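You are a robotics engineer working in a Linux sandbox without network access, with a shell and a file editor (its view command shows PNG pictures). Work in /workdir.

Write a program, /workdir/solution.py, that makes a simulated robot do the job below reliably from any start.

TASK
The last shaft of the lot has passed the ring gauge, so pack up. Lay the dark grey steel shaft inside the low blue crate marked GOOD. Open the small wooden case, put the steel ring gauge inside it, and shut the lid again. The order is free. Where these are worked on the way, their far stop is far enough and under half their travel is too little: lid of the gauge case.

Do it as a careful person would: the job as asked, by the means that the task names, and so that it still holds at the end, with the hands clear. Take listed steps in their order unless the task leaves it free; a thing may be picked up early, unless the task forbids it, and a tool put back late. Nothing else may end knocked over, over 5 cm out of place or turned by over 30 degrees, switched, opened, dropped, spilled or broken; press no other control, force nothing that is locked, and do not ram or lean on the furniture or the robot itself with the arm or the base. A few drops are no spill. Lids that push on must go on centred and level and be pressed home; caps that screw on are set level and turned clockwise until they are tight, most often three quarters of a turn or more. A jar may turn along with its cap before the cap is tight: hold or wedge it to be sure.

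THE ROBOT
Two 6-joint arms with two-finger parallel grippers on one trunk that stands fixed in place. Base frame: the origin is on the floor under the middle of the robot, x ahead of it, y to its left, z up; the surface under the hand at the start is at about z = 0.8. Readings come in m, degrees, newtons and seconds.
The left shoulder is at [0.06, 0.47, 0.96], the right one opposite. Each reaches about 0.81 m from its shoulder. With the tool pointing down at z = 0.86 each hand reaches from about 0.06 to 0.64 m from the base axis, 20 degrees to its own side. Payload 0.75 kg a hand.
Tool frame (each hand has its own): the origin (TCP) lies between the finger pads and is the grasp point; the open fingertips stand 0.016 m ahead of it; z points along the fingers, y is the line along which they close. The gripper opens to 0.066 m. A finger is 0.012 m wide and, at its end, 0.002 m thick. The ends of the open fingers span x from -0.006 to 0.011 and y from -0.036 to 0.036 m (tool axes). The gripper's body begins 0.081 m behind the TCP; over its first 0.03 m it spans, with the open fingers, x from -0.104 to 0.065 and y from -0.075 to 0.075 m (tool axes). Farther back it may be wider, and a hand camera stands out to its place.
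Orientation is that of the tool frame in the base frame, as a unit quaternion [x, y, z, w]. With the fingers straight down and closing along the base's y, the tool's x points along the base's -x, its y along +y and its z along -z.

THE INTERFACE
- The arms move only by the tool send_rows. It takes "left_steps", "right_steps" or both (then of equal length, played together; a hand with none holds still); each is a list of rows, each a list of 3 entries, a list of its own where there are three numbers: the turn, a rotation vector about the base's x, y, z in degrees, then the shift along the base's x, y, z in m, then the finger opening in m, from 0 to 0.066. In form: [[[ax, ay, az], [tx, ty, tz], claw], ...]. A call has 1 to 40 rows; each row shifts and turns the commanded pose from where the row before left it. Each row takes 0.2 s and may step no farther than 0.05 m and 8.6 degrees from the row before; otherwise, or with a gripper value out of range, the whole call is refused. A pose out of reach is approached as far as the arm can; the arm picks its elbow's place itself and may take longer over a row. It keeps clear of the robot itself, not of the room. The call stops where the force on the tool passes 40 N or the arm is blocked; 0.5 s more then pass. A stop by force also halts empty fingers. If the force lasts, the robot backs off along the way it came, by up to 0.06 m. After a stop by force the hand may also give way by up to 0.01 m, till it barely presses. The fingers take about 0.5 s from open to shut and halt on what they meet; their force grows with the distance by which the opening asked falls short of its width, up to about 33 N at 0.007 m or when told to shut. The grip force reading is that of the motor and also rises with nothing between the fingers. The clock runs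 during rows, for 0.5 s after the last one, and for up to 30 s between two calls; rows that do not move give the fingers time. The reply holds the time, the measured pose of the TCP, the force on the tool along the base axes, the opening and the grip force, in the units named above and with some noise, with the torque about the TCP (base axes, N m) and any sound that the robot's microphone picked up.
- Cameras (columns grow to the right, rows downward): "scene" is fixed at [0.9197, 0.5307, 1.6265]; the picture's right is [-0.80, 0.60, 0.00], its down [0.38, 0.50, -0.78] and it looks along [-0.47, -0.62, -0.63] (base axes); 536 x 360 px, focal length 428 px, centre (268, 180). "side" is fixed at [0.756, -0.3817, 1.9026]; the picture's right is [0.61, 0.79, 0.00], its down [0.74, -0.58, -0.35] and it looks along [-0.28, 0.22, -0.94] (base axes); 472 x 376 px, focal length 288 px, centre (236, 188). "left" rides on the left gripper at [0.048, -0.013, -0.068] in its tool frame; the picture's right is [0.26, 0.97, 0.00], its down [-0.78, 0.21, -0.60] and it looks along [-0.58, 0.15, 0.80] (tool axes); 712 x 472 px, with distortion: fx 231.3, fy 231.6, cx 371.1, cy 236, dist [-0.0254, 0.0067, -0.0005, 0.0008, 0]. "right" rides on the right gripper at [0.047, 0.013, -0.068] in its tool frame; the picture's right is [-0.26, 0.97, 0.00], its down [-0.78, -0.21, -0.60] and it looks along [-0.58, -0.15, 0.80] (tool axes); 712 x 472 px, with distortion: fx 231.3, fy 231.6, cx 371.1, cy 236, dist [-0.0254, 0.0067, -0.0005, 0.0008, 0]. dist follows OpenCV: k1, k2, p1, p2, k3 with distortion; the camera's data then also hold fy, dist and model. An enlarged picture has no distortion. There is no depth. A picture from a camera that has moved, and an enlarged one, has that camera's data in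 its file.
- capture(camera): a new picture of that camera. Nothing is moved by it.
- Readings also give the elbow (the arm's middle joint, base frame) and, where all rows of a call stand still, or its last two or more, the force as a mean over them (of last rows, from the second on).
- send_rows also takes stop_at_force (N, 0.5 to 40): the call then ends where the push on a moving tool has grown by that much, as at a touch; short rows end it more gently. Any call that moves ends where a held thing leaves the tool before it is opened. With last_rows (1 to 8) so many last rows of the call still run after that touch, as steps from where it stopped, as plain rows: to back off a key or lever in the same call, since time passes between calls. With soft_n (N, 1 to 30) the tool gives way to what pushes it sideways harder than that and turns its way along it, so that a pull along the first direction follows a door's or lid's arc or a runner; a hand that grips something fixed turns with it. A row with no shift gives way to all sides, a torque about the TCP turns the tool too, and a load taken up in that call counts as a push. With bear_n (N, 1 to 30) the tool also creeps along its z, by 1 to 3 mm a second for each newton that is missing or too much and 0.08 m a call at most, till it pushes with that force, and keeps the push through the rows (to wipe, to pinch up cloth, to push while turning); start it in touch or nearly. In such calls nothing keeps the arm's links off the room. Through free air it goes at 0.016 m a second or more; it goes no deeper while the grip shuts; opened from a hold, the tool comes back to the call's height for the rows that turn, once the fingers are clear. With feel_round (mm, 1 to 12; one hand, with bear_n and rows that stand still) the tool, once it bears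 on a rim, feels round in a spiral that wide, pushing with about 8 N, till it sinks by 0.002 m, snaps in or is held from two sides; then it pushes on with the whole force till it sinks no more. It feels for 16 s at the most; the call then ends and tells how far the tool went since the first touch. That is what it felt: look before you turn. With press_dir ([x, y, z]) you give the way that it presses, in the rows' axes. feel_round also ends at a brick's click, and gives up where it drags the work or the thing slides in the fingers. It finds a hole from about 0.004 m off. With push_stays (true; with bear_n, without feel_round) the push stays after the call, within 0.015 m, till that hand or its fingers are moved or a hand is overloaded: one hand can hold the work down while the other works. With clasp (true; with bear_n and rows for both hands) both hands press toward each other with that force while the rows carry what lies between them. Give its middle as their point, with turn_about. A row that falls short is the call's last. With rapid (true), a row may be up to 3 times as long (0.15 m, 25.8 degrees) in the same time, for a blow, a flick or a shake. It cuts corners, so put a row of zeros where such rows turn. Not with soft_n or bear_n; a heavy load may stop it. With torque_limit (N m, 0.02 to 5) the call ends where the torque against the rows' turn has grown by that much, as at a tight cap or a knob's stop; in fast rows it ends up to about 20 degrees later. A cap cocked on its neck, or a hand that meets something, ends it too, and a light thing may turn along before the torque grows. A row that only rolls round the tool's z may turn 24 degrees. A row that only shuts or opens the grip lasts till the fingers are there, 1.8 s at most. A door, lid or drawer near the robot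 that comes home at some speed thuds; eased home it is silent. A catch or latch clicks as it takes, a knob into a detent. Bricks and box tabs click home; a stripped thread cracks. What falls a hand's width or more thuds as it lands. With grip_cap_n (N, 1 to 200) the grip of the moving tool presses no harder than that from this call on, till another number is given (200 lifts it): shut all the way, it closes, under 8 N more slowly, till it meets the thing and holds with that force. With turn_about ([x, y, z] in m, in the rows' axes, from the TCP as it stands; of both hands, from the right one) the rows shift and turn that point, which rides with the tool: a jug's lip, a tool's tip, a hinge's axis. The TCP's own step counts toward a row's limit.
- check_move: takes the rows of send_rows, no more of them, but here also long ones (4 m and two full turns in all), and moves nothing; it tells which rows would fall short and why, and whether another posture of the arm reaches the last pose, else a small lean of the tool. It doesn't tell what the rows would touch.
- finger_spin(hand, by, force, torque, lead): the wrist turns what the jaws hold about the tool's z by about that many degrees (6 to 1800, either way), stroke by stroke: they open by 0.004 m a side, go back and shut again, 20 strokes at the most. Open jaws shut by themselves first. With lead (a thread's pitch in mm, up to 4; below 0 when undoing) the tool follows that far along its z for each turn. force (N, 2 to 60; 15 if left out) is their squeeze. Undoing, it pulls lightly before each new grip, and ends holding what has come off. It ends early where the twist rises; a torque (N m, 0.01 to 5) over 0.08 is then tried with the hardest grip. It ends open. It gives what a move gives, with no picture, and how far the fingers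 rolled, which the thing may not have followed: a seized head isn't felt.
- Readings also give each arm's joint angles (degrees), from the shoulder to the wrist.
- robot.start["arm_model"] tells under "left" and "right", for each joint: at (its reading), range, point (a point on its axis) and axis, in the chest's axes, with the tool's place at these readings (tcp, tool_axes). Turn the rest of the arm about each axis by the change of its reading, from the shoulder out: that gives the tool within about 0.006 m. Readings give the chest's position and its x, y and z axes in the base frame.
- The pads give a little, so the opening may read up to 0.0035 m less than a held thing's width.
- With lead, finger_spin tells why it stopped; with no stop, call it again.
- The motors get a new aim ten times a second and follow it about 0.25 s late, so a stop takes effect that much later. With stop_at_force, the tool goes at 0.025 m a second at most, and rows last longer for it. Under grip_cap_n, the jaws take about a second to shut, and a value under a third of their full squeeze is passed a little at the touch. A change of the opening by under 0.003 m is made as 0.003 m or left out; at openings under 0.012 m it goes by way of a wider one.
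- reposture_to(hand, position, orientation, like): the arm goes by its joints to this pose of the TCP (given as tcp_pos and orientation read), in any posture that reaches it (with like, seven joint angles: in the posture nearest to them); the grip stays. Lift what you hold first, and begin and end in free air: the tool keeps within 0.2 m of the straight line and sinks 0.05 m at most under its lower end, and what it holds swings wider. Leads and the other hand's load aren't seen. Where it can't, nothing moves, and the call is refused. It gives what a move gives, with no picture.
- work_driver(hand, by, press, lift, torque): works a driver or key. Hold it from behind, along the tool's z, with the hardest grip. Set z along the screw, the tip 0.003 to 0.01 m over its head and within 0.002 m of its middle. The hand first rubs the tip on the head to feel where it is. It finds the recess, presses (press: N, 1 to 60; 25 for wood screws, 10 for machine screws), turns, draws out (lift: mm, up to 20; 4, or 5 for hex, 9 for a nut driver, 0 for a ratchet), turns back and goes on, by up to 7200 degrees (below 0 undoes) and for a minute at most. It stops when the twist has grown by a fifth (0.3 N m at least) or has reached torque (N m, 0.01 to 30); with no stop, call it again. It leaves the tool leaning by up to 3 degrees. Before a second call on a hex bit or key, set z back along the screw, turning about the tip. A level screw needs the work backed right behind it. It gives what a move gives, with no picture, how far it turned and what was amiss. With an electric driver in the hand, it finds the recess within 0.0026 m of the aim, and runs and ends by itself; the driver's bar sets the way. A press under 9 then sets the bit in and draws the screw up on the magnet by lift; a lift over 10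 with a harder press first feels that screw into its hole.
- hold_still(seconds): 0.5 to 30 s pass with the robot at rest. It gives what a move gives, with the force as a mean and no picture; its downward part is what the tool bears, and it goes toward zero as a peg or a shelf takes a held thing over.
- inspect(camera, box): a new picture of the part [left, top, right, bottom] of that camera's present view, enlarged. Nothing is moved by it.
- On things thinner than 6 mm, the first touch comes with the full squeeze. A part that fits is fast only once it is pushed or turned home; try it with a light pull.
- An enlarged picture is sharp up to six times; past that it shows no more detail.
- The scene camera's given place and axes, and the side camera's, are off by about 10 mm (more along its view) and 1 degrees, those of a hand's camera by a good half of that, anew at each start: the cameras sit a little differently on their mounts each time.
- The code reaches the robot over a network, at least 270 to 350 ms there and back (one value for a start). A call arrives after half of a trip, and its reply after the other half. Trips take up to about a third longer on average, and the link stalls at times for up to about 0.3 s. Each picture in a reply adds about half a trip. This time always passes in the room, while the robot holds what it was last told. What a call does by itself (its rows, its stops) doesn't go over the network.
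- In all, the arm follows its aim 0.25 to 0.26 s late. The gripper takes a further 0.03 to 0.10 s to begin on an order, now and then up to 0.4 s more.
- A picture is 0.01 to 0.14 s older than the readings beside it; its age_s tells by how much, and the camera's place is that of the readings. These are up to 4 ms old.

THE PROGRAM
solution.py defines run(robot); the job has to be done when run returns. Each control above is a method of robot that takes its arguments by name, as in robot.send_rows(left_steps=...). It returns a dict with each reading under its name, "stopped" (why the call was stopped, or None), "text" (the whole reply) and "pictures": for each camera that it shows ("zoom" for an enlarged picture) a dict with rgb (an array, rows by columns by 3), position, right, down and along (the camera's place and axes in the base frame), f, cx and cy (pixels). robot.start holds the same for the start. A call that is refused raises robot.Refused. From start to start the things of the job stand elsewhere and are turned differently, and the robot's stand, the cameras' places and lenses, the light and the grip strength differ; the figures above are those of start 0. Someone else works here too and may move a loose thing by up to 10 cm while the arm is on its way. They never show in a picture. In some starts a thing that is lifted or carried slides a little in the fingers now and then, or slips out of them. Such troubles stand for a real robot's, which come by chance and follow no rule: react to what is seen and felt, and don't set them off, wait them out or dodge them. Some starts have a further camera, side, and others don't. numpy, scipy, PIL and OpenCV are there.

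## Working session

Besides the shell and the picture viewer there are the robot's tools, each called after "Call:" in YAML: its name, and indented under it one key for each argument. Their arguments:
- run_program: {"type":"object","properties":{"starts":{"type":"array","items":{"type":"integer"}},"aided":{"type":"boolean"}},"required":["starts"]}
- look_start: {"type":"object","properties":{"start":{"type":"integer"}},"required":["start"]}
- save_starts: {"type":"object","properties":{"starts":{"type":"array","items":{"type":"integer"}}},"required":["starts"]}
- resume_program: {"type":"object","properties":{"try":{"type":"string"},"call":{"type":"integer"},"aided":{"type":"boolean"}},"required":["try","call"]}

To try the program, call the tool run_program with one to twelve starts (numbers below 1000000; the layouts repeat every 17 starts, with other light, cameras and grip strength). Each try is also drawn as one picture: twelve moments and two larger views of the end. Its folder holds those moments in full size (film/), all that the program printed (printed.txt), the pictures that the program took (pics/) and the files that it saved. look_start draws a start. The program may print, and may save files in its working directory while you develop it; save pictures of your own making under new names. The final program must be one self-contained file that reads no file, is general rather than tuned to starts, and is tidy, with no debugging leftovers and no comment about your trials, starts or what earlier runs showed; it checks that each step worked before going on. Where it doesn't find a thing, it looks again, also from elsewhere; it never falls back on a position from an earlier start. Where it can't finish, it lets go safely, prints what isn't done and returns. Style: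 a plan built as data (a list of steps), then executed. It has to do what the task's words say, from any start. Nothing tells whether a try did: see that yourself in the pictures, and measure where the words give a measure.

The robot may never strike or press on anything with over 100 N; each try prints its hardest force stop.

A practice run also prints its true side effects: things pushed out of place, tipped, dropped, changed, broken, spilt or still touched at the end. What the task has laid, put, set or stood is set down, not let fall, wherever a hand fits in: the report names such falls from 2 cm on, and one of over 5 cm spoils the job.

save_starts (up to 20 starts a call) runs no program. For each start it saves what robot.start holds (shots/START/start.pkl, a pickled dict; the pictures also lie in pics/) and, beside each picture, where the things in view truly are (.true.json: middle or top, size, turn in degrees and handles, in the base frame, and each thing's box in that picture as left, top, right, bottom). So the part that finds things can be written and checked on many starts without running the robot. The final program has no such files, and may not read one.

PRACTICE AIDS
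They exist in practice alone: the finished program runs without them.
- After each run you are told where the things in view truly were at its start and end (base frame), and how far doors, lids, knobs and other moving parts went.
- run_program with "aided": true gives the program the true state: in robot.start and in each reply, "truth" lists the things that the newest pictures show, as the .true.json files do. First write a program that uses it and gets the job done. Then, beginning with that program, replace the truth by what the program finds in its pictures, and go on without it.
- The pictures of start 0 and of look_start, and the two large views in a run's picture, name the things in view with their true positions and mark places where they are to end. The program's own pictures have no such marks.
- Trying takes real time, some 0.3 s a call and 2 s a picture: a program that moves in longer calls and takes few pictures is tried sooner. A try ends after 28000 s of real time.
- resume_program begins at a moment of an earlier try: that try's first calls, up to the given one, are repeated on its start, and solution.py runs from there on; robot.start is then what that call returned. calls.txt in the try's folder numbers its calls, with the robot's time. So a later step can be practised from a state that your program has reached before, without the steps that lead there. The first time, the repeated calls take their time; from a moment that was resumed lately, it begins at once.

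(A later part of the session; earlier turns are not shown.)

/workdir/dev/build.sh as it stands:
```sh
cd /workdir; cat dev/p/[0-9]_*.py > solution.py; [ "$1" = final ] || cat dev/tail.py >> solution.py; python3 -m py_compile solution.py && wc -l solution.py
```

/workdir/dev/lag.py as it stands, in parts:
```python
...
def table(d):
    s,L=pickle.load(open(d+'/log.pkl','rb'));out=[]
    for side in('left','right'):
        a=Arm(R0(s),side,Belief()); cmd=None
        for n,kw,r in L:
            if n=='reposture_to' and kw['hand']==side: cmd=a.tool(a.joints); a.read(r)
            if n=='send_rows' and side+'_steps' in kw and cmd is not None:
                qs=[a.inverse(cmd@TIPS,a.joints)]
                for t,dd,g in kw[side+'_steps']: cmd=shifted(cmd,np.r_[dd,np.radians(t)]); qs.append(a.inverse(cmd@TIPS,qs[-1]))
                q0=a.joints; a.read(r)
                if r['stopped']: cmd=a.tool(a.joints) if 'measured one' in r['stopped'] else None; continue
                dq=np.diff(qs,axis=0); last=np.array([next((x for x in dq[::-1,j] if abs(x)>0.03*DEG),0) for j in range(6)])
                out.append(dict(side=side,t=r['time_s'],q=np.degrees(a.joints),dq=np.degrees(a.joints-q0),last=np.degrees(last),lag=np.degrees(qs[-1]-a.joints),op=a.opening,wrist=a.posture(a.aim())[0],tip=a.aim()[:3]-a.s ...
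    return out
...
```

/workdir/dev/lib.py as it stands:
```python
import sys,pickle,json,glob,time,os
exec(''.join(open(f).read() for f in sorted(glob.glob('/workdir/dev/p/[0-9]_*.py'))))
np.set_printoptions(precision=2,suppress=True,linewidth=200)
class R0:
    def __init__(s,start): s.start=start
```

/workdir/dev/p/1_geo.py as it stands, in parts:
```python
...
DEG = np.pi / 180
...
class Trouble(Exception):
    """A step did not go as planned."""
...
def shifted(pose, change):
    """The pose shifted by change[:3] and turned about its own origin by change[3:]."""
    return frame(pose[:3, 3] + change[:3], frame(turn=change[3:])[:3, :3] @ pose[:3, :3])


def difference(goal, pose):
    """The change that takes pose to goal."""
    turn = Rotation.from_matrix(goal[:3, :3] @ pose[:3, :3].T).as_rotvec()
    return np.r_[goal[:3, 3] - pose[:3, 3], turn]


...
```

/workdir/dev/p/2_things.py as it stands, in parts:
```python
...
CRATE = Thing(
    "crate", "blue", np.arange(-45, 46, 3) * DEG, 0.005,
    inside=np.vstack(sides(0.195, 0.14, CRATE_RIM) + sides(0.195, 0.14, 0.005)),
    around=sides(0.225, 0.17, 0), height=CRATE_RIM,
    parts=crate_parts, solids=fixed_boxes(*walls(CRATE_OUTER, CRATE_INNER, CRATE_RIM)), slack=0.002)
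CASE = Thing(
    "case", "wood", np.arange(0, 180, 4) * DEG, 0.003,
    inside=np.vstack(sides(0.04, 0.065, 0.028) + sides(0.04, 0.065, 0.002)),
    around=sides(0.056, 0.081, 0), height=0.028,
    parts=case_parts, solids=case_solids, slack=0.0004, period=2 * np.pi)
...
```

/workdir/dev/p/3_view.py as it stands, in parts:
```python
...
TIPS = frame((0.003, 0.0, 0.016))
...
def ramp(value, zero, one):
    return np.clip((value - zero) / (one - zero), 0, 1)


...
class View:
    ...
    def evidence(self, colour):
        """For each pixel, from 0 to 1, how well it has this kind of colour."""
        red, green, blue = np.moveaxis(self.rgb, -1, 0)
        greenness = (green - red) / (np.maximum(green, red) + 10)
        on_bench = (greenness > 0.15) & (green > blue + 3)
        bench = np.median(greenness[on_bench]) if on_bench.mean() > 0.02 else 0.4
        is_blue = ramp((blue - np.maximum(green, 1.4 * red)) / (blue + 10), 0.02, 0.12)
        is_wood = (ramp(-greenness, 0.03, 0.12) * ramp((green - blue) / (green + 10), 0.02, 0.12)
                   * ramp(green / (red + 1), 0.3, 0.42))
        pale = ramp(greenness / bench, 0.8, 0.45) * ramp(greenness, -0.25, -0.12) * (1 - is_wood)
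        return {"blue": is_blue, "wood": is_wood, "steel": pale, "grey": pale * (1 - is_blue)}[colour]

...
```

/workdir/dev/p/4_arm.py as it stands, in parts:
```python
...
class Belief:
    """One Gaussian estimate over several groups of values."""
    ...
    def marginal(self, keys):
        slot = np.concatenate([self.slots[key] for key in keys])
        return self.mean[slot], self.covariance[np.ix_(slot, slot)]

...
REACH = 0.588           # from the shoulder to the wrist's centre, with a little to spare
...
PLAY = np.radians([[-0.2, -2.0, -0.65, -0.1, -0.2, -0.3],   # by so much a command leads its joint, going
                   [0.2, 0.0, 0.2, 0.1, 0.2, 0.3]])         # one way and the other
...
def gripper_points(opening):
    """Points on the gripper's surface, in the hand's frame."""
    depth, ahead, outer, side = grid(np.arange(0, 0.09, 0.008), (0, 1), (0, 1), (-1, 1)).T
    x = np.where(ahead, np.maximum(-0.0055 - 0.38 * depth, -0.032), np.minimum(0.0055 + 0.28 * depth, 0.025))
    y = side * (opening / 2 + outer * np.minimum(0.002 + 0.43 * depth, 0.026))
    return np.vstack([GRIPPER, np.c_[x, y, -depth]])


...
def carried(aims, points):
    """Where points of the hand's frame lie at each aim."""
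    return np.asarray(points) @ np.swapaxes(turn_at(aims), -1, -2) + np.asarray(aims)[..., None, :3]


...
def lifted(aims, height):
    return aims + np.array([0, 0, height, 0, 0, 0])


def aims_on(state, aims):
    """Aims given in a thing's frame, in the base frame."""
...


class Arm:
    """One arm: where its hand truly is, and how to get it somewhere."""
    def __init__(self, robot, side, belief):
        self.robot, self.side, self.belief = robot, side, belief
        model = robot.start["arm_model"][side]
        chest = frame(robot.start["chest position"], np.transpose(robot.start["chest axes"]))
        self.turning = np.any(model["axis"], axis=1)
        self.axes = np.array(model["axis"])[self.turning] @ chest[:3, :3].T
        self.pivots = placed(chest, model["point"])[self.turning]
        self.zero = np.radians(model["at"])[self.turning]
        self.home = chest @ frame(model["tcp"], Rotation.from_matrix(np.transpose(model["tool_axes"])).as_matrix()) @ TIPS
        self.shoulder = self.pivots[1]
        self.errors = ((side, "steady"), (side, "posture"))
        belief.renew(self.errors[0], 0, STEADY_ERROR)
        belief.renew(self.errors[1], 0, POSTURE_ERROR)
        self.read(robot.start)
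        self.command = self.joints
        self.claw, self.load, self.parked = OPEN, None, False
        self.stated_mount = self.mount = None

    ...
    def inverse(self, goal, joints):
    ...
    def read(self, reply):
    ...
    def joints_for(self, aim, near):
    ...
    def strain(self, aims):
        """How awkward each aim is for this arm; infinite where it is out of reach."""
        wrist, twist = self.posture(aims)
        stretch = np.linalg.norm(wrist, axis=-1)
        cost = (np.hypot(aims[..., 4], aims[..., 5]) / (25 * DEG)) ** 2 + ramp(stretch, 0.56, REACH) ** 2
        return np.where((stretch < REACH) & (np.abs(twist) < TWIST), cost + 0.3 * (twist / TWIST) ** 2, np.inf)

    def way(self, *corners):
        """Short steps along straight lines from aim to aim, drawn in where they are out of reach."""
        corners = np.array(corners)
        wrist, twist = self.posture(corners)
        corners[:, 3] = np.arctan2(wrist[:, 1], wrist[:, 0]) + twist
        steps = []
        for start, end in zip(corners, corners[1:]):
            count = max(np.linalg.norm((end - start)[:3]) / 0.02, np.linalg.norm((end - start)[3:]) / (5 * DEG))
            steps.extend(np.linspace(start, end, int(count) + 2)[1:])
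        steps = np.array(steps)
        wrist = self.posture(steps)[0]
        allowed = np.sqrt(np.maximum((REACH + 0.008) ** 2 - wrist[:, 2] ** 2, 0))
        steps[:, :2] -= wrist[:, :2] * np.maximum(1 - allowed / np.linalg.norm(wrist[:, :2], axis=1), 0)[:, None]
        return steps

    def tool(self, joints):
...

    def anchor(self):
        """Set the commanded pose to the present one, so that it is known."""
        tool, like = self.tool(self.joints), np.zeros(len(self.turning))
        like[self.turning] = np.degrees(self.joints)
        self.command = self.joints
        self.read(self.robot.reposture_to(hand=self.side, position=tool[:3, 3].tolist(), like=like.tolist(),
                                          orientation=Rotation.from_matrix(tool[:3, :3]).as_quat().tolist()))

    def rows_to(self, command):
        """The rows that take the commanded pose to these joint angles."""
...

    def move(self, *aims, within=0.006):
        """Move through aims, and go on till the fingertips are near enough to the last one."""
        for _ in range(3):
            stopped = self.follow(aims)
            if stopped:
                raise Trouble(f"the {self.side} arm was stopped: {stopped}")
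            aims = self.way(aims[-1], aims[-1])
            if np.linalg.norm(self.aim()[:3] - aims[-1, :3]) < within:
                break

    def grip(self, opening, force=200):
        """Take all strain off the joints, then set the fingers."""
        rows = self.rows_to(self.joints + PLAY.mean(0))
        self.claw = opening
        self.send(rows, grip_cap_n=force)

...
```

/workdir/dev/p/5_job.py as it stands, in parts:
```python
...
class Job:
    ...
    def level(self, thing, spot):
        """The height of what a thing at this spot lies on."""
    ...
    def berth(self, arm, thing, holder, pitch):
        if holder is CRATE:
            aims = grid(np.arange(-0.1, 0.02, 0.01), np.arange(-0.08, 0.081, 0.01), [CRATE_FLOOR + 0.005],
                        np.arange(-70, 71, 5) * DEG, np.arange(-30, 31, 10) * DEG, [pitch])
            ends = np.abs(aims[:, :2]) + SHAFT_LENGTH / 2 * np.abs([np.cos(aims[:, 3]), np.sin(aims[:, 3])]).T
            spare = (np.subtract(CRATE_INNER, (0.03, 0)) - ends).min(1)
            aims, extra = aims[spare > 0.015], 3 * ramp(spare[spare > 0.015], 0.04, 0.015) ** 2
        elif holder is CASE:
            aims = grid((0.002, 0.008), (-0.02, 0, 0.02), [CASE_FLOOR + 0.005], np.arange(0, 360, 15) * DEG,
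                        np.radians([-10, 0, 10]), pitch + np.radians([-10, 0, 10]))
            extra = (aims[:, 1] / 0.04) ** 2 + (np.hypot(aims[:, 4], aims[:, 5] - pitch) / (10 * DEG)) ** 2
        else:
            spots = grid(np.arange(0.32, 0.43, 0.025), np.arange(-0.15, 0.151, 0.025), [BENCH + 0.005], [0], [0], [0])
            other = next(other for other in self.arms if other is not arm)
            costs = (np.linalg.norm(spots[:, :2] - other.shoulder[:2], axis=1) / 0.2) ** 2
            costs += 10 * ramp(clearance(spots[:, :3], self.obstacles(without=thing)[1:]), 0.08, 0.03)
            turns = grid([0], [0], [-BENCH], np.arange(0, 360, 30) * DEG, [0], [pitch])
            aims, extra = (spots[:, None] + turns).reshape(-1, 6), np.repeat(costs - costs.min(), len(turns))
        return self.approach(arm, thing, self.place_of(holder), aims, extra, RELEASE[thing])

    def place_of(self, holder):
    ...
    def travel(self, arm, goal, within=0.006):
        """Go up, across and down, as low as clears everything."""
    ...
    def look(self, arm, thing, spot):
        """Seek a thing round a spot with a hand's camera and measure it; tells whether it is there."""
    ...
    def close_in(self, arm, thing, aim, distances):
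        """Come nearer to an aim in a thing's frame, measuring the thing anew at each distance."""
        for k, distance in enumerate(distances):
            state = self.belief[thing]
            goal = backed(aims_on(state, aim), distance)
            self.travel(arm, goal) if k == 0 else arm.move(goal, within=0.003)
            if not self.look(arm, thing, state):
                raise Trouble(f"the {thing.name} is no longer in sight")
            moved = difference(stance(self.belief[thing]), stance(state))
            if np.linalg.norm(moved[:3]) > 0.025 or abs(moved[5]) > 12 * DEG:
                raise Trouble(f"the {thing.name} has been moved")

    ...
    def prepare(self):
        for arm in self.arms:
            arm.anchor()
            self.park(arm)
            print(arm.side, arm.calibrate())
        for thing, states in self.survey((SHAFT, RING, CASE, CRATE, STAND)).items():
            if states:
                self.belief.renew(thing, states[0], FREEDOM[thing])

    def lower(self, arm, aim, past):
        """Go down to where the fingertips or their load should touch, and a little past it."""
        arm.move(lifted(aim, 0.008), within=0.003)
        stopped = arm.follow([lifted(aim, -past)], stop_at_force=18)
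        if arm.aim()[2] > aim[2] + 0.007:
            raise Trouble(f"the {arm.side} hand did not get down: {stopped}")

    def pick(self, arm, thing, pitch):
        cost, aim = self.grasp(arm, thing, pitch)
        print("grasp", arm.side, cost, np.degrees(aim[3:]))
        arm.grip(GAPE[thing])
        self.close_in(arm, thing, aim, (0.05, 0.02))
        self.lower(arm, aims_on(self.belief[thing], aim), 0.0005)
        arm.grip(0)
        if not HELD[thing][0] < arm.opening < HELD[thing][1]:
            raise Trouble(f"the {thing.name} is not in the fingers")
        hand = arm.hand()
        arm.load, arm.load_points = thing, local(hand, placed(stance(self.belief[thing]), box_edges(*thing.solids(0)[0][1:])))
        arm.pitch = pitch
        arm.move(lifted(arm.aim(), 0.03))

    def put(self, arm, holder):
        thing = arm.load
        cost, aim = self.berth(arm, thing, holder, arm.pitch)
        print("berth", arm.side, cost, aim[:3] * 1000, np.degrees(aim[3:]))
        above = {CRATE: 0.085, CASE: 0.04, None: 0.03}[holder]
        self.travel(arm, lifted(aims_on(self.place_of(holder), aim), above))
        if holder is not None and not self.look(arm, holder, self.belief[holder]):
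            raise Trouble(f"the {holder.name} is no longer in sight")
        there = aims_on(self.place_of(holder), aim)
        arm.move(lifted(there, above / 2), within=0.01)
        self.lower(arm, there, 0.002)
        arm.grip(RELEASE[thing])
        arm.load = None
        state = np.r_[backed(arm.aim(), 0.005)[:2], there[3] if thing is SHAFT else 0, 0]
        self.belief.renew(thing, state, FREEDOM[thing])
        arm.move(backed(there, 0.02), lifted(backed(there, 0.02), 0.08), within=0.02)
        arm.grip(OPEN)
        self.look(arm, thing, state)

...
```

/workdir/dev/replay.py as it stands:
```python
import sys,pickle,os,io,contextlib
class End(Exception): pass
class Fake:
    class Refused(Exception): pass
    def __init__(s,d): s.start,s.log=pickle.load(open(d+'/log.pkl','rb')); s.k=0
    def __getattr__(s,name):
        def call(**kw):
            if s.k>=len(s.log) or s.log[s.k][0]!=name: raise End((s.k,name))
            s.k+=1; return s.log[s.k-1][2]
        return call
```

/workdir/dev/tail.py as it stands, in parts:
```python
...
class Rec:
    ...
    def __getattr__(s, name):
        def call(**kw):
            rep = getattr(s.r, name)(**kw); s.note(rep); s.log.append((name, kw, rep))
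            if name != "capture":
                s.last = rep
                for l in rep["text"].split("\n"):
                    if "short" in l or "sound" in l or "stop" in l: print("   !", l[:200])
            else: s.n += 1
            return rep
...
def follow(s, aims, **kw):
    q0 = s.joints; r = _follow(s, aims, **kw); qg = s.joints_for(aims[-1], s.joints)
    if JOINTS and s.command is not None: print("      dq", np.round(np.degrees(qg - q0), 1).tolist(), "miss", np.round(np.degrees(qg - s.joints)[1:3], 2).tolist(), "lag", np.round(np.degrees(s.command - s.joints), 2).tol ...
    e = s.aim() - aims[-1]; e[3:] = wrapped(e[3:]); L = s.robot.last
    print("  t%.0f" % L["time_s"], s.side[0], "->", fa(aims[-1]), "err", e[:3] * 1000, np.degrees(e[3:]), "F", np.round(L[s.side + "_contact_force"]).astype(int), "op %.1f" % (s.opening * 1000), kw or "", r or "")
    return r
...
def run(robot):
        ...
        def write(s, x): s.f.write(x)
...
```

View /workdir/dev/a.png

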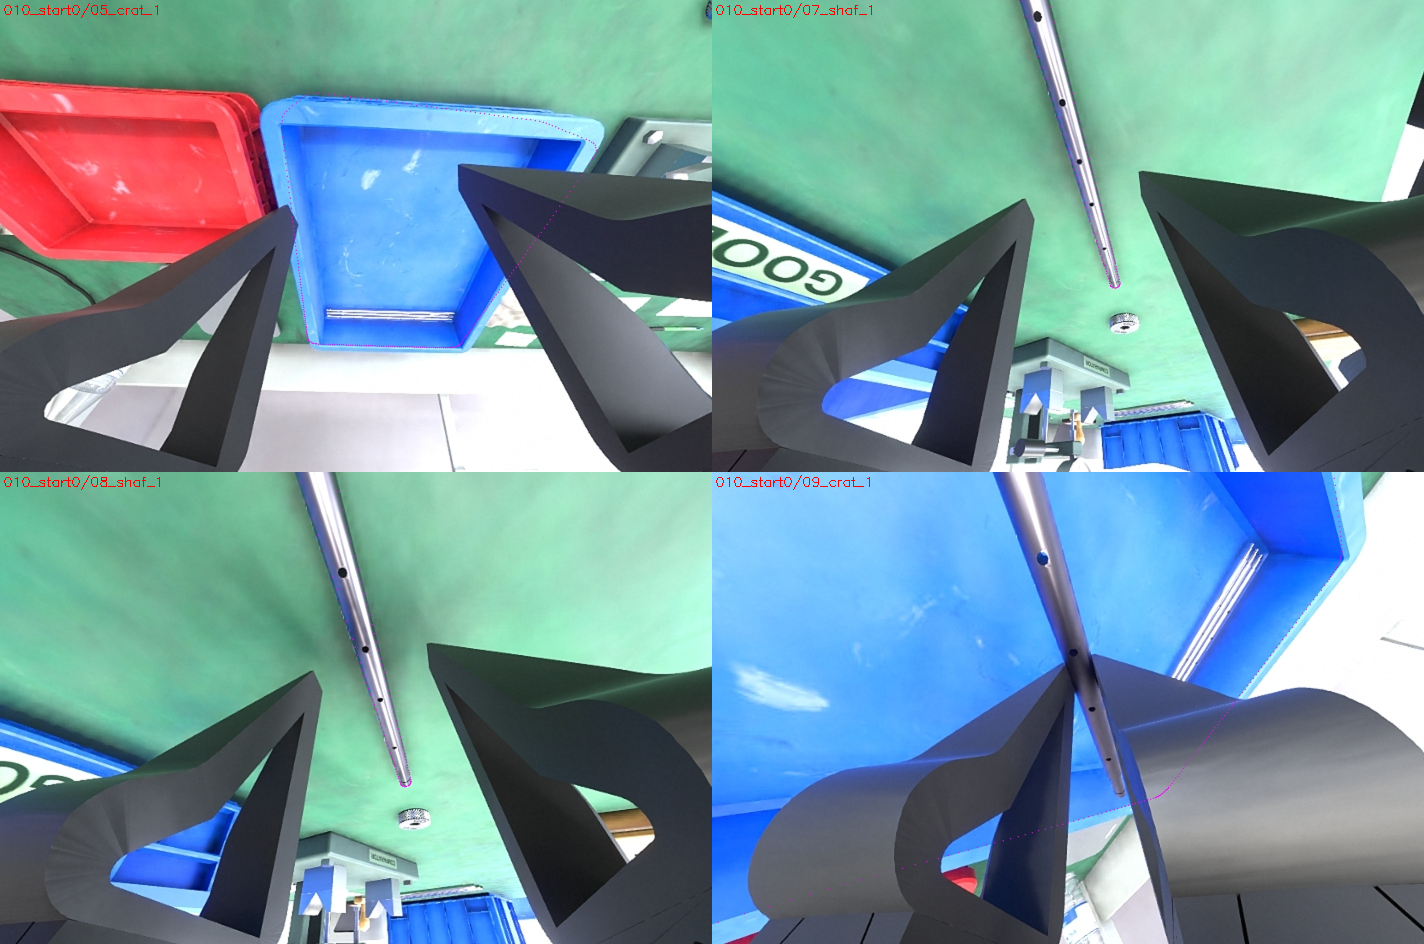

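```bash
cd /workdir; sed -i "s/cmd=a.tool(a.joints) if 'measured one' in r\['stopped'\] else None; continue/cmd=a.tool(a.joints); continue/" dev/lag.py; python3 dev/lag.py runs/010_start0 | tail -n +9; python3 - <<'E'
import pickle,numpy as np
s,L=pickle.load(open('/workdir/runs/010_start0/log.pkl','rb'))
for n,kw,r in L:
    if n=='send_rows' and 49<r['time_s']<54: print(r['text'][-700:]); print(np.round([x[0] for x in kw['right_steps'][-3:]],2).tolist())
E
```

```text
r t39 r 0.38 q [ 21. 111.  38.] dq [-0.  -0.   0.1] last [-1.  -0.2] lag [-0.   -0.96 -0.19 -0.02 -0.09  0.26]
r t41 r 0.38 q [ 17. 109.  43.] dq [-3.9 -1.9  5.1] last [-1.8 -0.8] lag [-0.   -1.68 -0.12  0.16  0.05 -0.27]
r t42 r 0.38 q [ 17. 109.  44.] dq [-0.  -0.1  0.2] last [2.  0.9] lag [-0.01  0.33  0.81  0.18 -0.57 -0.22]
r t43 r 0.38 q [ 18. 110.  43.] dq [ 0.2  0.7 -0.3] last [0.3 0.6] lag [ 0.11  0.48  0.72  0.35 -0.61 -0.36]
r t50 r 0.59 q [59. 29. 63.] dq [ 41.  -81.4  19.7] last [ 3.2 -5.8] lag [-0.34 -3.67  6.45  1.47 -4.52 -1.18]
r t53 r 0.57 q [56. 46. 48.] dq [ -2.3  17.7 -14.7] last [-0.8  5.6] lag [-0.85 -4.27  2.71  2.48 -2.57 -2.15]
r t54 r 0.58 q [56. 39. 53.] dq [-0.5 -6.8  4.5] last [-0.4 -1.7] lag [-0.86 -4.73  3.17  2.46 -2.61 -2.38]
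r t55 r 0.58 q [55. 43. 50.] dq [-0.7  3.6 -2.6] last [-0.5  3.8] lag [-0.8  -4.53  3.4   2.23 -2.83 -2.25]
r t57 r 0.58 q [57. 46. 45.] dq [ 2.1  3.  -5.5] last [1.3 1.2] lag [-0.03  0.18  3.18  2.27 -2.2  -2.07]
r t58 r 0.58 q [57. 46. 44.] dq [ 0.1  0.2 -1. ] last [0.9 0.2] lag [-0.34  1.01  3.24  2.1  -1.77 -1.77]
eft_wrist_torque: [-0.05, -0.13, -0.01]
left_opening: 0.066
left_grasp_force: 0.1
left_joint angles: [9.8, -14.7, 0.0, 114.7, 0.0, 80.6, 9.6]
left_elbow: [0.042, 0.4731, 1.265]
right_tcp_pos: [0.7128, -0.2592, 0.907]
right_orientation: [0.416, 0.872, 0.18, 0.184]
right_contact_force: [-32.1, -11.2, -3.8]
right_mean force: [-29.47, -9.88, -3.98]
right_wrist_torque: [0.11, -0.38, 0.05]
right_opening: 0.009
right_grasp_force: 33.2
right_joint angles: [17.7, 58.7, 0.0, 28.4, 0.7, 63.1, 68.6]
right_elbow: [0.334, -0.383, 1.0649]
right joints allow a turn about the tool's z of: [100.0, -240.0]
chest position: [0.0001, -0.0001, 0.9602]
chest axes: [[1.0, 0.0, 0.0], [0.0, 1.0, 0.0], [0.0, 0.0, 1.0]]
[[0.9, -0.93, -4.27], [-0.0, 0.0, -0.0], [0.0, 0.0, 0.0]]
.004]
left_contact_force: [-2.2, 0.0, -1.3]
left_wrist_torque: [-0.04, -0.1, 0.0]
left_opening: 0.066
left_grasp_force: 0.1
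left_joint angles: [9.8, -14.7, 0.0, 114.7, 0.0, 80.6, 9.6]
left_elbow: [0.042, 0.4731, 1.265]
right_tcp_pos: [0.6996, -0.2621, 0.8374]
right_orientation: [0.414, 0.875, 0.179, 0.177]
right_contact_force: [32.6, 12.3, -5.8]
right_wrist_torque: [-0.22, 0.3, 0.02]
right_opening: 0.009
right_grasp_force: 32.8
right_joint angles: [17.6, 56.2, 0.0, 46.5, 1.7, 48.2, 67.4]
right_elbow: [0.329, -0.384, 1.0781]
right joints allow a turn about the tool's z of: [100.0, -240.0]
chest position: [0.0001, -0.0001, 0.9602]
chest axes: [[1.0, 0.0, 0.0], [0.0, 1.0, 0.0], [0.0, 0.0, 1.0]]
[[0.62, -0.72, 0.12], [0.6, -0.72, 0.13], [0.0, 0.0, 0.0]]
```

```bash
cd /workdir; cat > dev/t1.py <<'E'
from lib import *
from replay import *
f0=Arm.follow
def f(s,aims,**kw):
    r=f0(s,aims,**kw)
    if s.load is not None: print('cmd',np.degrees(s.command),'goal',np.degrees(s.joints_for(aims[-1],s.joints)),'meas',np.degrees(s.joints),np.degrees(s.belief.marginal(s.errors)[0][:6]))
    return r
Arm.follow=f
try: run(Fake('runs/010_start0'))
except (End,Trouble) as e: print('end',e)
E
OMP_NUM_THREADS=1 timeout 550 python3 dev/t1.py; cat runs/010_start0/calls.txt | tail -12 | cut -c1-200
```

```text
left 1.0
right 1.0
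route 2.6697269071884326 right 10.0
grasp right 0.17062897630524343 [ 0.  0. 10.]
cmd [ 40.04  15.77 109.28   5.96  43.43 -33.56] goal [ 40.04  17.77 109.93   6.06  43.23 -33.86] meas [ 40.04  17.45 109.4    5.8   43.38 -33.29] [-0.03  0.21 -1.02  0.9   0.47  0.42]
cmd [ 40.01  17.77 110.13   6.21  43.03 -34.16] goal [ 40.04  17.77 109.93   6.06  43.23 -33.86] meas [ 40.01  17.44 109.32   6.03  43.6  -33.94] [-0.03  0.21 -1.02  0.9   0.47  0.42]
cmd [ 40.24  18.1  110.74   6.24  42.66 -33.56] goal [ 40.04  17.77 109.93   6.06  43.23 -33.86] meas [ 40.12  17.62 110.02   5.89  43.27 -33.2 ] [-0.03  0.21 -1.02  0.9   0.47  0.42]
berth right 2.654053120919516 [-27.65   1.13  14.74] [-45.  30.  10.]
cmd [17.41 54.91 35.1   2.15 58.43 67.36] goal [17.21 54.91 35.75  2.25 58.23 67.06] meas [17.75 58.58 28.65  0.68 62.95 68.55] [-0.03  0.21 -1.02  0.9   0.47  0.42]
cmd [16.84 52.01 49.02  4.05 45.74 65.37] goal [17.06 55.3  43.29  2.68 49.96 66.38] meas [17.69 56.28 46.31  1.57 48.3  67.52] [ 0.03  0.37 -1.28  0.76  0.86  0.53]
cmd [16.21 51.04 42.64  5.15 50.16 64.23] goal [17.06 55.3  43.29  2.68 49.96 66.38] meas [17.07 55.76 39.47  2.69 52.78 66.61] [ 0.03  0.37 -1.28  0.76  0.86  0.53]
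cmd [16.2  50.58 46.45  4.9  47.35 64.01] goal [17.06 55.3  43.29  2.68 49.96 66.38] meas [17.   55.11 43.05  2.67 50.18 66.26] [ 0.03  0.37 -1.28  0.76  0.86  0.53]
cmd [17.19 57.42 49.24  5.16 42.49 63.75] goal [17.06 57.42 45.83  2.93 45.31 66.  ] meas [17.22 57.24 46.06  2.89 44.69 65.82] [ 0.03  0.37 -1.28  0.76  0.86  0.53]
cmd [16.86 58.36 49.47  5.28 41.9  64.86] goal [17.06 58.18 46.29  3.01 44.1  65.89] meas [17.2  57.35 46.22  3.17 43.67 66.63] [ 0.03  0.37 -1.28  0.76  0.86  0.53]
end the right hand did not get down: None
19 37.7 s send_rows
20 39.3 s send_rows
21 40.8 s send_rows
22 42.0 s send_rows
23 43.2 s send_rows
24 50.4 s send_rows
25 50.7 s capture
26 52.7 s send_rows
27 54.1 s send_rows
28 55.4 s send_rows
29 57.0 s send_rows
30 58.5 s send_rows
```

```bash
cd /workdir; cat > dev/t1.py <<'E'
from lib import *
s,L=pickle.load(open('/workdir/runs/010_start0/log.pkl','rb'))
n,kw,r=L[23]; print(r['time_s'],r['text'][:200]); rows=kw['right_steps']; print(len(rows))
a=Arm(R0(s),'right',Belief()); a.read(L[22][2]); q=np.radians([40.24,18.1,110.74,6.24,42.66,-33.56]); cmd=a.tool(q)
for t,d,g in rows:
    cmd=shifted(cmd,np.r_[d,np.radians(t)]); q=a.inverse(cmd@TIPS,q); print(np.degrees(q).round(1),end=' ')
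open('/workdir/dev/rows.txt','w').write(repr(rows))
E
python3 dev/t1.py; cp solution.py dev/keep.py; cat > solution.py <<E
import numpy as np
rows=$(cat dev/rows.txt)
def run(robot):
    print(robot.check_move(right_steps=rows)['text'])
    for k in range(0,len(rows),8):
        r=robot.send_rows(right_steps=rows[k:k+8]+[[[0,0,0],[0,0,0],0]]); print(k,r['time_s'],r['right_joint angles'],r['right_tcp_pos'],r['text'][:r['text'].index('time_s')])
    r=robot.hold_still(seconds=2); print(r['right_joint angles'],r['right_tcp_pos'])
E
```

```text
50.4 time_s: 50.4
left_tcp_pos: [0.3306, 0.4233, 1.0137]
left_orientation: [0.001, 1.0, 0.001, -0.004]
left_contact_force: [-2.2, 0.9, -0.6]
left_mean force: [-1.9, 0.56, -1.17]
left_wrist_torque: [-0.05, 
31
[ 40.2  13.9 108.4   5.5  46.2 -32.5] [ 40.2  12.2 107.3   5.2  48.9 -32. ] [ 40.2  10.7 106.    5.   51.7 -31.7] [ 40.2   9.3 104.5   4.7  54.5 -31.3] [ 38.2  13.  102.2   5.6  55.6 -28.5] [ 36.4  14.6  99.8   6.3  56.6 -25.7] [ 34.8  16.3  97.3   7.   57.5 -22.8] [ 33.2  17.9  94.9   7.7  58.4 -19.9] [ 31.6  19.5  92.4   8.4  59.2 -16.8] [ 30.2  21.1  90.    9.1  59.8 -13.7] [ 28.8  22.8  87.5   9.8  60.4 -10.5] [27.4 24.3 85.1 10.5 60.8 -7.3] [26.2 25.9 82.7 11.1 61.2 -3.9] [25.  27.5 80.3 11.7 61.4 -0.4] [23.9 29.  77.9 12.3 61.5  3.1] [22.8 30.5 75.5 12.7 61.   6.8] [21.9 32.1 73.1 13.1 60.9 10.5] [21.  33.6 70.7 13.3 60.6 14.4] [20.2 35.1 68.4 13.4 60.2 18.4] [19.5 36.6 66.  13.2 59.7 22.6] [18.9 38.1 63.5 12.9 59.2 26.8] [18.4 39.7 61.  12.5 58.5 31.3] [17.9 41.3 58.4 11.8 57.9 35.9] [17.6 43.  55.6 10.9 57.4 40.7] [17.3 44.8 52.6  9.7 56.9 45.7] [17.1 46.8 49.2  8.3 56.6 50.8] [17.  49.1 45.4  6.5 56.5 56.2] [17.  51.7 40.9  4.5 57.3 61.7] [17.4 54.9 35.1  2.2 58.4 67.4] [17.4 54.9 35.1  2.2 58.4 67.4] [17.4 54.9 35.1  2.2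 58.4 67.4] 
```

Call:
resume_program:
  try: "010_start0"
  call: 23

```text
start 0: the program ran to its end; ended at 57 s after 6 calls; force stops 0; side effects: black shaft is still touched; picture: runs/011_start0/film.png
truly, at the start (base frame, m): dark steel shaft middle [0.363, -0.212, 0.805], turned 70.0 degrees; crate for good shafts top [0.73, -0.27, 0.814], turned -90.0 degrees; lid of the gauge case middle [0.286, 0.155, 0.824], turned to -0.0 degrees (shut 0.0, open 105.0); 10 mm GO ring gauge middle [0.437, -0.021, 0.805], turned 125.0 degrees; gauge case top [0.286, 0.154, 0.806], turned 160.0 degrees; wooden gauge case middle [0.286, 0.154, 0.81], turned 160.0 degrees; dial arm middle [0.588, 0.066, 0.925], turned to -0.0 degrees (shut 0.0, open 100.0); dial plunger middle [0.575, 0.07, 0.874], slid to -0.0 (shut 0.0, open 0.008)
truly, at the end (base frame, m): dark steel shaft middle [0.704, -0.241, 0.894], turned -49.0 degrees; crate for good shafts top [0.73, -0.27, 0.814], turned -90.0 degrees; lid of the gauge case middle [0.286, 0.155, 0.824], turned to -0.0 degrees (shut 0.0, open 105.0); 10 mm GO ring gauge middle [0.437, -0.021, 0.805], turned 125.0 degrees; gauge case top [0.286, 0.154, 0.806], turned 160.0 degrees; crate for good shafts middle [0.73, -0.27, 0.837], turned -90.0 degrees; steel shaft middle [0.885, -0.27, 0.819], turned -90.0 degrees; steel shaft middle [0.895, -0.27, 0.819], turned -90.0 degrees; steel shaft middle [0.905, -0.27, 0.819], turned -90.0 degrees; cotton rag middle [0.879, -0.016, 0.804], its own corners [[0.805, 0.055, 0.801], [0.807, -0.091, 0.801], [0.949, -0.084, 0.806], [0.949, 0.059, 0.802]], 87% lying open; wooden gauge case middle [0.286, 0.154, 0.81], turned 160.0 degrees; dial arm middle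 [0.588, 0.066, 0.925], turned to -0.0 degrees (shut 0.0, open 100.0); reject crate middle [0.62, -0.59, 0.837], turned -90.0 degrees; dial plunger middle [0.575, 0.07, 0.874], slid to -0.0 (shut 0.0, open 0.008); digital scale middle [0.89, -0.59, 0.809], turned -90.0 degrees; vernier caliper middle [0.765, 0.102, 0.804], turned -90.0 degrees
truly, parts that move: lid of the gauge case turns from 0 (shut) to 105 (open) degrees: -0 at the start, -0 to -0 on the way, -0 at the end; dial arm turns from 0 (shut) to 100 (open) degrees: -0 at the start, -0 to -0 on the way, -0 at the end; dial plunger slides from 0 (shut) to 8 (open) mm: -0 at the start, -0 to -0 on the way, -0 at the end
every row is in reach
0 46.1 [33.6, 17.9, 0.0, 94.8, 6.9, 58.4, -19.6] [0.4297, -0.2005, 0.9156] 
8 48.7 [23.4, 31.0, 0.0, 75.0, 11.3, 61.6, 7.7] [0.5401, -0.2246, 0.9122] 
16 51.3 [18.1, 44.4, 0.0, 53.5, 9.4, 59.4, 41.9] [0.6474, -0.249, 0.9095] 
24 53.7 [17.8, 58.3, 0.0, 29.1, 0.6, 62.8, 68.5] [0.7123, -0.2593, 0.907] 
[17.8, 58.4, 0.0, 28.9, 0.6, 62.8, 68.5] [0.7124, -0.259, 0.9072]
```

```bash
cd /workdir; python3 - <<'E'
s=open('dev/p/4_arm.py').read()
a=s.index("    def anchor("); b=s.index("    def move(")
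s=s[:a]+'''    def rows_between(self, start, end):
        """The rows that change the commanded pose as much as the tool's between two postures."""
        change = difference(self.tool(end), self.tool(start))
        count = int(max(np.linalg.norm(change[:3]) / 0.045, np.linalg.norm(change[3:]) / (8 * DEG))) + 1
        return [[np.degrees(change[3:] / count).tolist(), (change[:3] / count).tolist(), self.claw]] * count

    def send(self, rows, **options):
        """Send rows and a last one that stands still; returns why the robot stopped, if it did."""
        rows = rows + [[[0, 0, 0], [0, 0, 0], self.claw]]
        for first in range(0, len(rows), 40):
            reply = self.robot.send_rows(**{self.side + "_steps": rows[first:first + 40]}, **options)
            self.read(reply)
            if reply["stopped"]:
                self.lead = np.zeros(6)
                return reply["stopped"]
        return None

    def follow(self, aims, **options):
        """Move through aims, leading each joint by its play; returns why the robot stopped, if it did."""
        joints, rows = self.joints, []
        for aim in self.way(self.aim(), *aims):
            ahead = self.joints_for(aim, joints)
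            lead = np.clip(self.lead + 15 * (ahead - joints), *PLAY)
            rows += self.rows_between(joints + self.lead, ahead + lead)
            joints, self.lead = ahead, lead
        self.parked = False
        return self.send(rows, **options)

'''+s[b:]
s=s.replace("rows = self.rows_to(self.joints + PLAY.mean(0))\n        self.claw = opening","rows = self.rows_between(self.joints + self.lead, self.joints + PLAY.mean(0))\n        self.lead, self.claw = PLAY.mean(0), opening")
s=s.replace("        self.command = self.joints\n","        self.lead = PLAY.mean(0)\n")
s=s.replace("+ ramp(stretch, 0.56, REACH) ** 2","+ 3 * ramp(stretch, 0.54, REACH) ** 2")
s=s.replace("(REACH + 0.008) ** 2","(REACH + 0.004) ** 2")
open('dev/p/4_arm.py','w').write(s)
s=open('dev/p/3_view.py').read()
s=s.replace('''        red, green, blue = np.moveaxis(self.rgb, -1, 0)
        return green - blue if colour == "blue" else green - red''','''        return -60 * self.evidence(colour) if colour == "blue" else self.rgb[..., 1] - self.rgb[..., 0]''')
open('dev/p/3_view.py','w').write(s)
s=open('dev/p/5_job.py').read()
s=s.replace("            arm.anchor()\n","")
s=s.replace("arm.move(goal, within=0.003)","arm.move(goal)")
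s=s.replace("3 * ramp(spare[spare > 0.015], 0.04, 0.015) ** 2","3 * ramp(spare[spare > 0.015], 0.04, 0.015) ** 2\n            extra += (aims[:, 4] / (25 * DEG)) ** 2")
a=s.index("    def lower("); b=s.index("    def pick(")
s=s[:a]+'''    def lower(self, arm, aim, level, past):
        """Go down to where the fingertips should touch a surface, and a little past it."""
        aim = lifted(aim, max(level - carried(aim, gripper_points(arm.opening))[:, 2].min(), 0))
        arm.move(lifted(aim, 0.012), within=0.004)
        for _ in range(3):
            stopped = arm.follow([lifted(aim, -past)], stop_at_force=15)
            if arm.aim()[2] < aim[2] + (0.007 if stopped else 0.003):
                return
        if arm.aim()[2] > aim[2] + 0.007:
            raise Trouble(f"the {arm.side} hand did not get down: {stopped}")

'''+s[b:]
s=s.replace("self.lower(arm, aims_on(self.belief[thing], aim), 0.0005)","self.lower(arm, aims_on(self.belief[thing], aim), self.level(thing, self.belief[thing]), 0.0)")
s=s.replace("self.lower(arm, there, 0.002)","self.lower(arm, there, self.level(thing, there), 0.002)")
s=s.replace("        arm.move(lifted(arm.aim(), 0.03))","        arm.move(lifted(arm.aim(), 0.03), within=0.02)")
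a=s.index("        above = {CRATE"); b=s.index("        self.lower(arm, there")
s=s[:a]+'''        if holder is not None:
            self.travel(arm, aims_on(self.belief[holder], aim + np.r_[{CRATE: (-0.16, 0, 0.095), CASE: (0, 0, 0.045)}[holder], 0, 0, 0]))
            if not self.look(arm, holder, self.belief[holder]):
                raise Trouble(f"the {holder.name} is no longer in sight")
        there = aims_on(self.place_of(holder), aim)
        self.travel(arm, lifted(there, 0.03), 0.015)
'''+s[b:]
open('dev/p/5_job.py','w').write(s)
s=open('dev/tail.py').read()
a=s.index("    if JOINTS"); b=s.index("    e = s.aim()")
s=s[:a]+s[b:]
s=s.replace('kw or "", r or "")','"G" if kw else "", (r or "")[:75])').replace('if "short" in l or "sound" in l or "stop" in l: print','if "short" in l or "sound" in l: print')
open('dev/tail.py','w').write(s)
E
bash dev/build.sh
```

```text
1061 solution.py
```

Call:
run_program:
  starts: [0]
  aided: true

```text
start 0: the program ran to its end; ended at 31 s after 13 calls; force stops 0; side effects: none; picture: runs/012_start0/film.png
truly, at the start (base frame, m): dark steel shaft middle [0.363, -0.212, 0.805], turned 70.0 degrees; crate for good shafts top [0.73, -0.27, 0.814], turned -90.0 degrees; lid of the gauge case middle [0.286, 0.155, 0.824], turned to -0.0 degrees (shut 0.0, open 105.0); 10 mm GO ring gauge middle [0.437, -0.021, 0.805], turned 125.0 degrees; gauge case top [0.286, 0.154, 0.806], turned 160.0 degrees; wooden gauge case middle [0.286, 0.154, 0.81], turned 160.0 degrees; dial arm middle [0.588, 0.066, 0.925], turned to -0.0 degrees (shut 0.0, open 100.0); dial plunger middle [0.575, 0.07, 0.874], slid to -0.0 (shut 0.0, open 0.008)
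truly, at the end (base frame, m): dark steel shaft middle [0.363, -0.212, 0.805], turned 70.0 degrees; crate for good shafts top [0.73, -0.27, 0.814], turned -90.0 degrees; lid of the gauge case middle [0.286, 0.155, 0.824], turned to -0.0 degrees (shut 0.0, open 105.0); 10 mm GO ring gauge middle [0.437, -0.021, 0.805], turned 125.0 degrees; gauge case top [0.286, 0.154, 0.806], turned 160.0 degrees; wooden gauge case middle [0.286, 0.154, 0.81], turned 160.0 degrees; dial plunger middle [0.575, 0.07, 0.874], slid to -0.0 (shut 0.0, open 0.008); crate for good shafts middle [0.73, -0.27, 0.837], turned -90.0 degrees; dial arm middle [0.588, 0.066, 0.925], turned to -0.0 degrees (shut 0.0, open 100.0); steel shaft middle [0.651, 0.494, 0.805], turned 180.0 degrees; steel shaft middle [0.647, 0.525, 0.805], turned 180.0 degrees; steel shaft middle [0.66, 0.504, 0.805], turned 180.0 degrees; steel shaft middle [0.648, 0.545, 0.805], turned 180.0 degrees; steel shaft middle [0.647, 0.556, 0.805], turned 180.0 degrees; red-marked steel shaft middle [0.662, 0.515, 0.805], turned 180.0 degrees; steel shaft middle [0.662, 0.535, 0.805], turned 180.0 degrees
truly, parts that move: lid of the gauge case turns from 0 (shut) to 105 (open) degrees: -0 at the start, -0 to -0 on the way, -0 at the end; dial arm turns from 0 (shut) to 100 (open) degrees: -0 at the start, -0 to -0 on the way, -0 at the end; dial plunger slides from 0 (shut) to 8 (open) mm: -0 at the start, -0 to -0 on the way, -0 at the end; dial needle turns from 0 (shut) to 576 (open) degrees: -0.1 at the start, -0.1 to -0.1 on the way, -0.1 at the end
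EXCEPTION
```

```bash
cd /workdir; tail -n +16 runs/012_start0/out.txt | cut -c1-150 | sed 's/  */ /g'
```

```text
 search crate 0.67 [ 750. -255.] 0
MEASURE #5 r crate True share [0.73] sigma 1.18 cost 11.5 stayed 11.8 at [ 760.9 -261. ] yaw 0.3 lid 0.0 off [30.9 9. ] 0.3
 t23 r -> [0.3347 -0.2253 0.9700 | 42 0 0] err [2.2 1.5 4.2] [-0.4 0.1 0.7] F [3 2 5] op 66.0 
 search shaft 0.99 [ 372. -198.] 70
MEASURE #6 r shaft True share [1.0] sigma 0.68 cost 8.0 stayed 8.0 at [ 374.2 -196.2] yaw 70.6 lid 0.0 off [11.2 15.8] 0.6
route 7.57468964013821 right 35.0
grasp right 1.9811460105672438 [ 0. 0. 35.]
 grip r (0.044,) op 44.0 gf 0.1 F [-4 -3 -8] [0.3377 -0.2224 0.9778 | 42 0 1] 
 t31 r -> [0.3656 -0.2205 0.8419 | 71 0 35] err [ 0.7 -1.8 2. ] [ 0.2 -0.4 0.1] F [3 0 6] op 44.0 
MEASURE #7 r shaft True share [0.75] sigma 1.31 cost 11.3 stayed 26.8 at [ 388.6 -157.3] yaw 69.5 lid 0.0 off [25.6 54.7] -0.5
Traceback (most recent call last):
 File "solution.py", line 1058, in run
 try: _run(rec)
 ~~~~^^^^^
 File "solution.py", line 996, in run
 job.transfer(SHAFT, CRATE)
 ~~~~~~~~~~~~^^^^^^^^^^^^^^
 File "solution.py", line 956, in transfer
 self.pick(arm, thing, pitch)
 ~~~~~~~~~^^^^^^^^^^^^^^^^^^^
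 File "solution.py", line 914, in pick
 self.close_in(arm, thing, aim, (0.05, 0.02))
 ~~~~~~~~~~~~~^^^^^^^^^^^^^^^^^^^^^^^^^^^^^^^
 File "solution.py", line 887, in close_in
 raise Trouble(f"the {thing.name} has been moved")
<run_path>.Trouble: the shaft has been moved
```

```bash
cd /workdir; python3 - <<'E'
import cv2,numpy as np,glob
R='/workdir/runs/012_start0/'
a=cv2.imread(glob.glob(R+'ov/05*')[0])[130:750,450:1300]; b=cv2.imread(glob.glob(R+'ov/07*')[0])[0:620,400:1000]
cv2.imwrite('/workdir/dev/a.png',np.hstack([a,b]))
E
```

```text
(no output)
```

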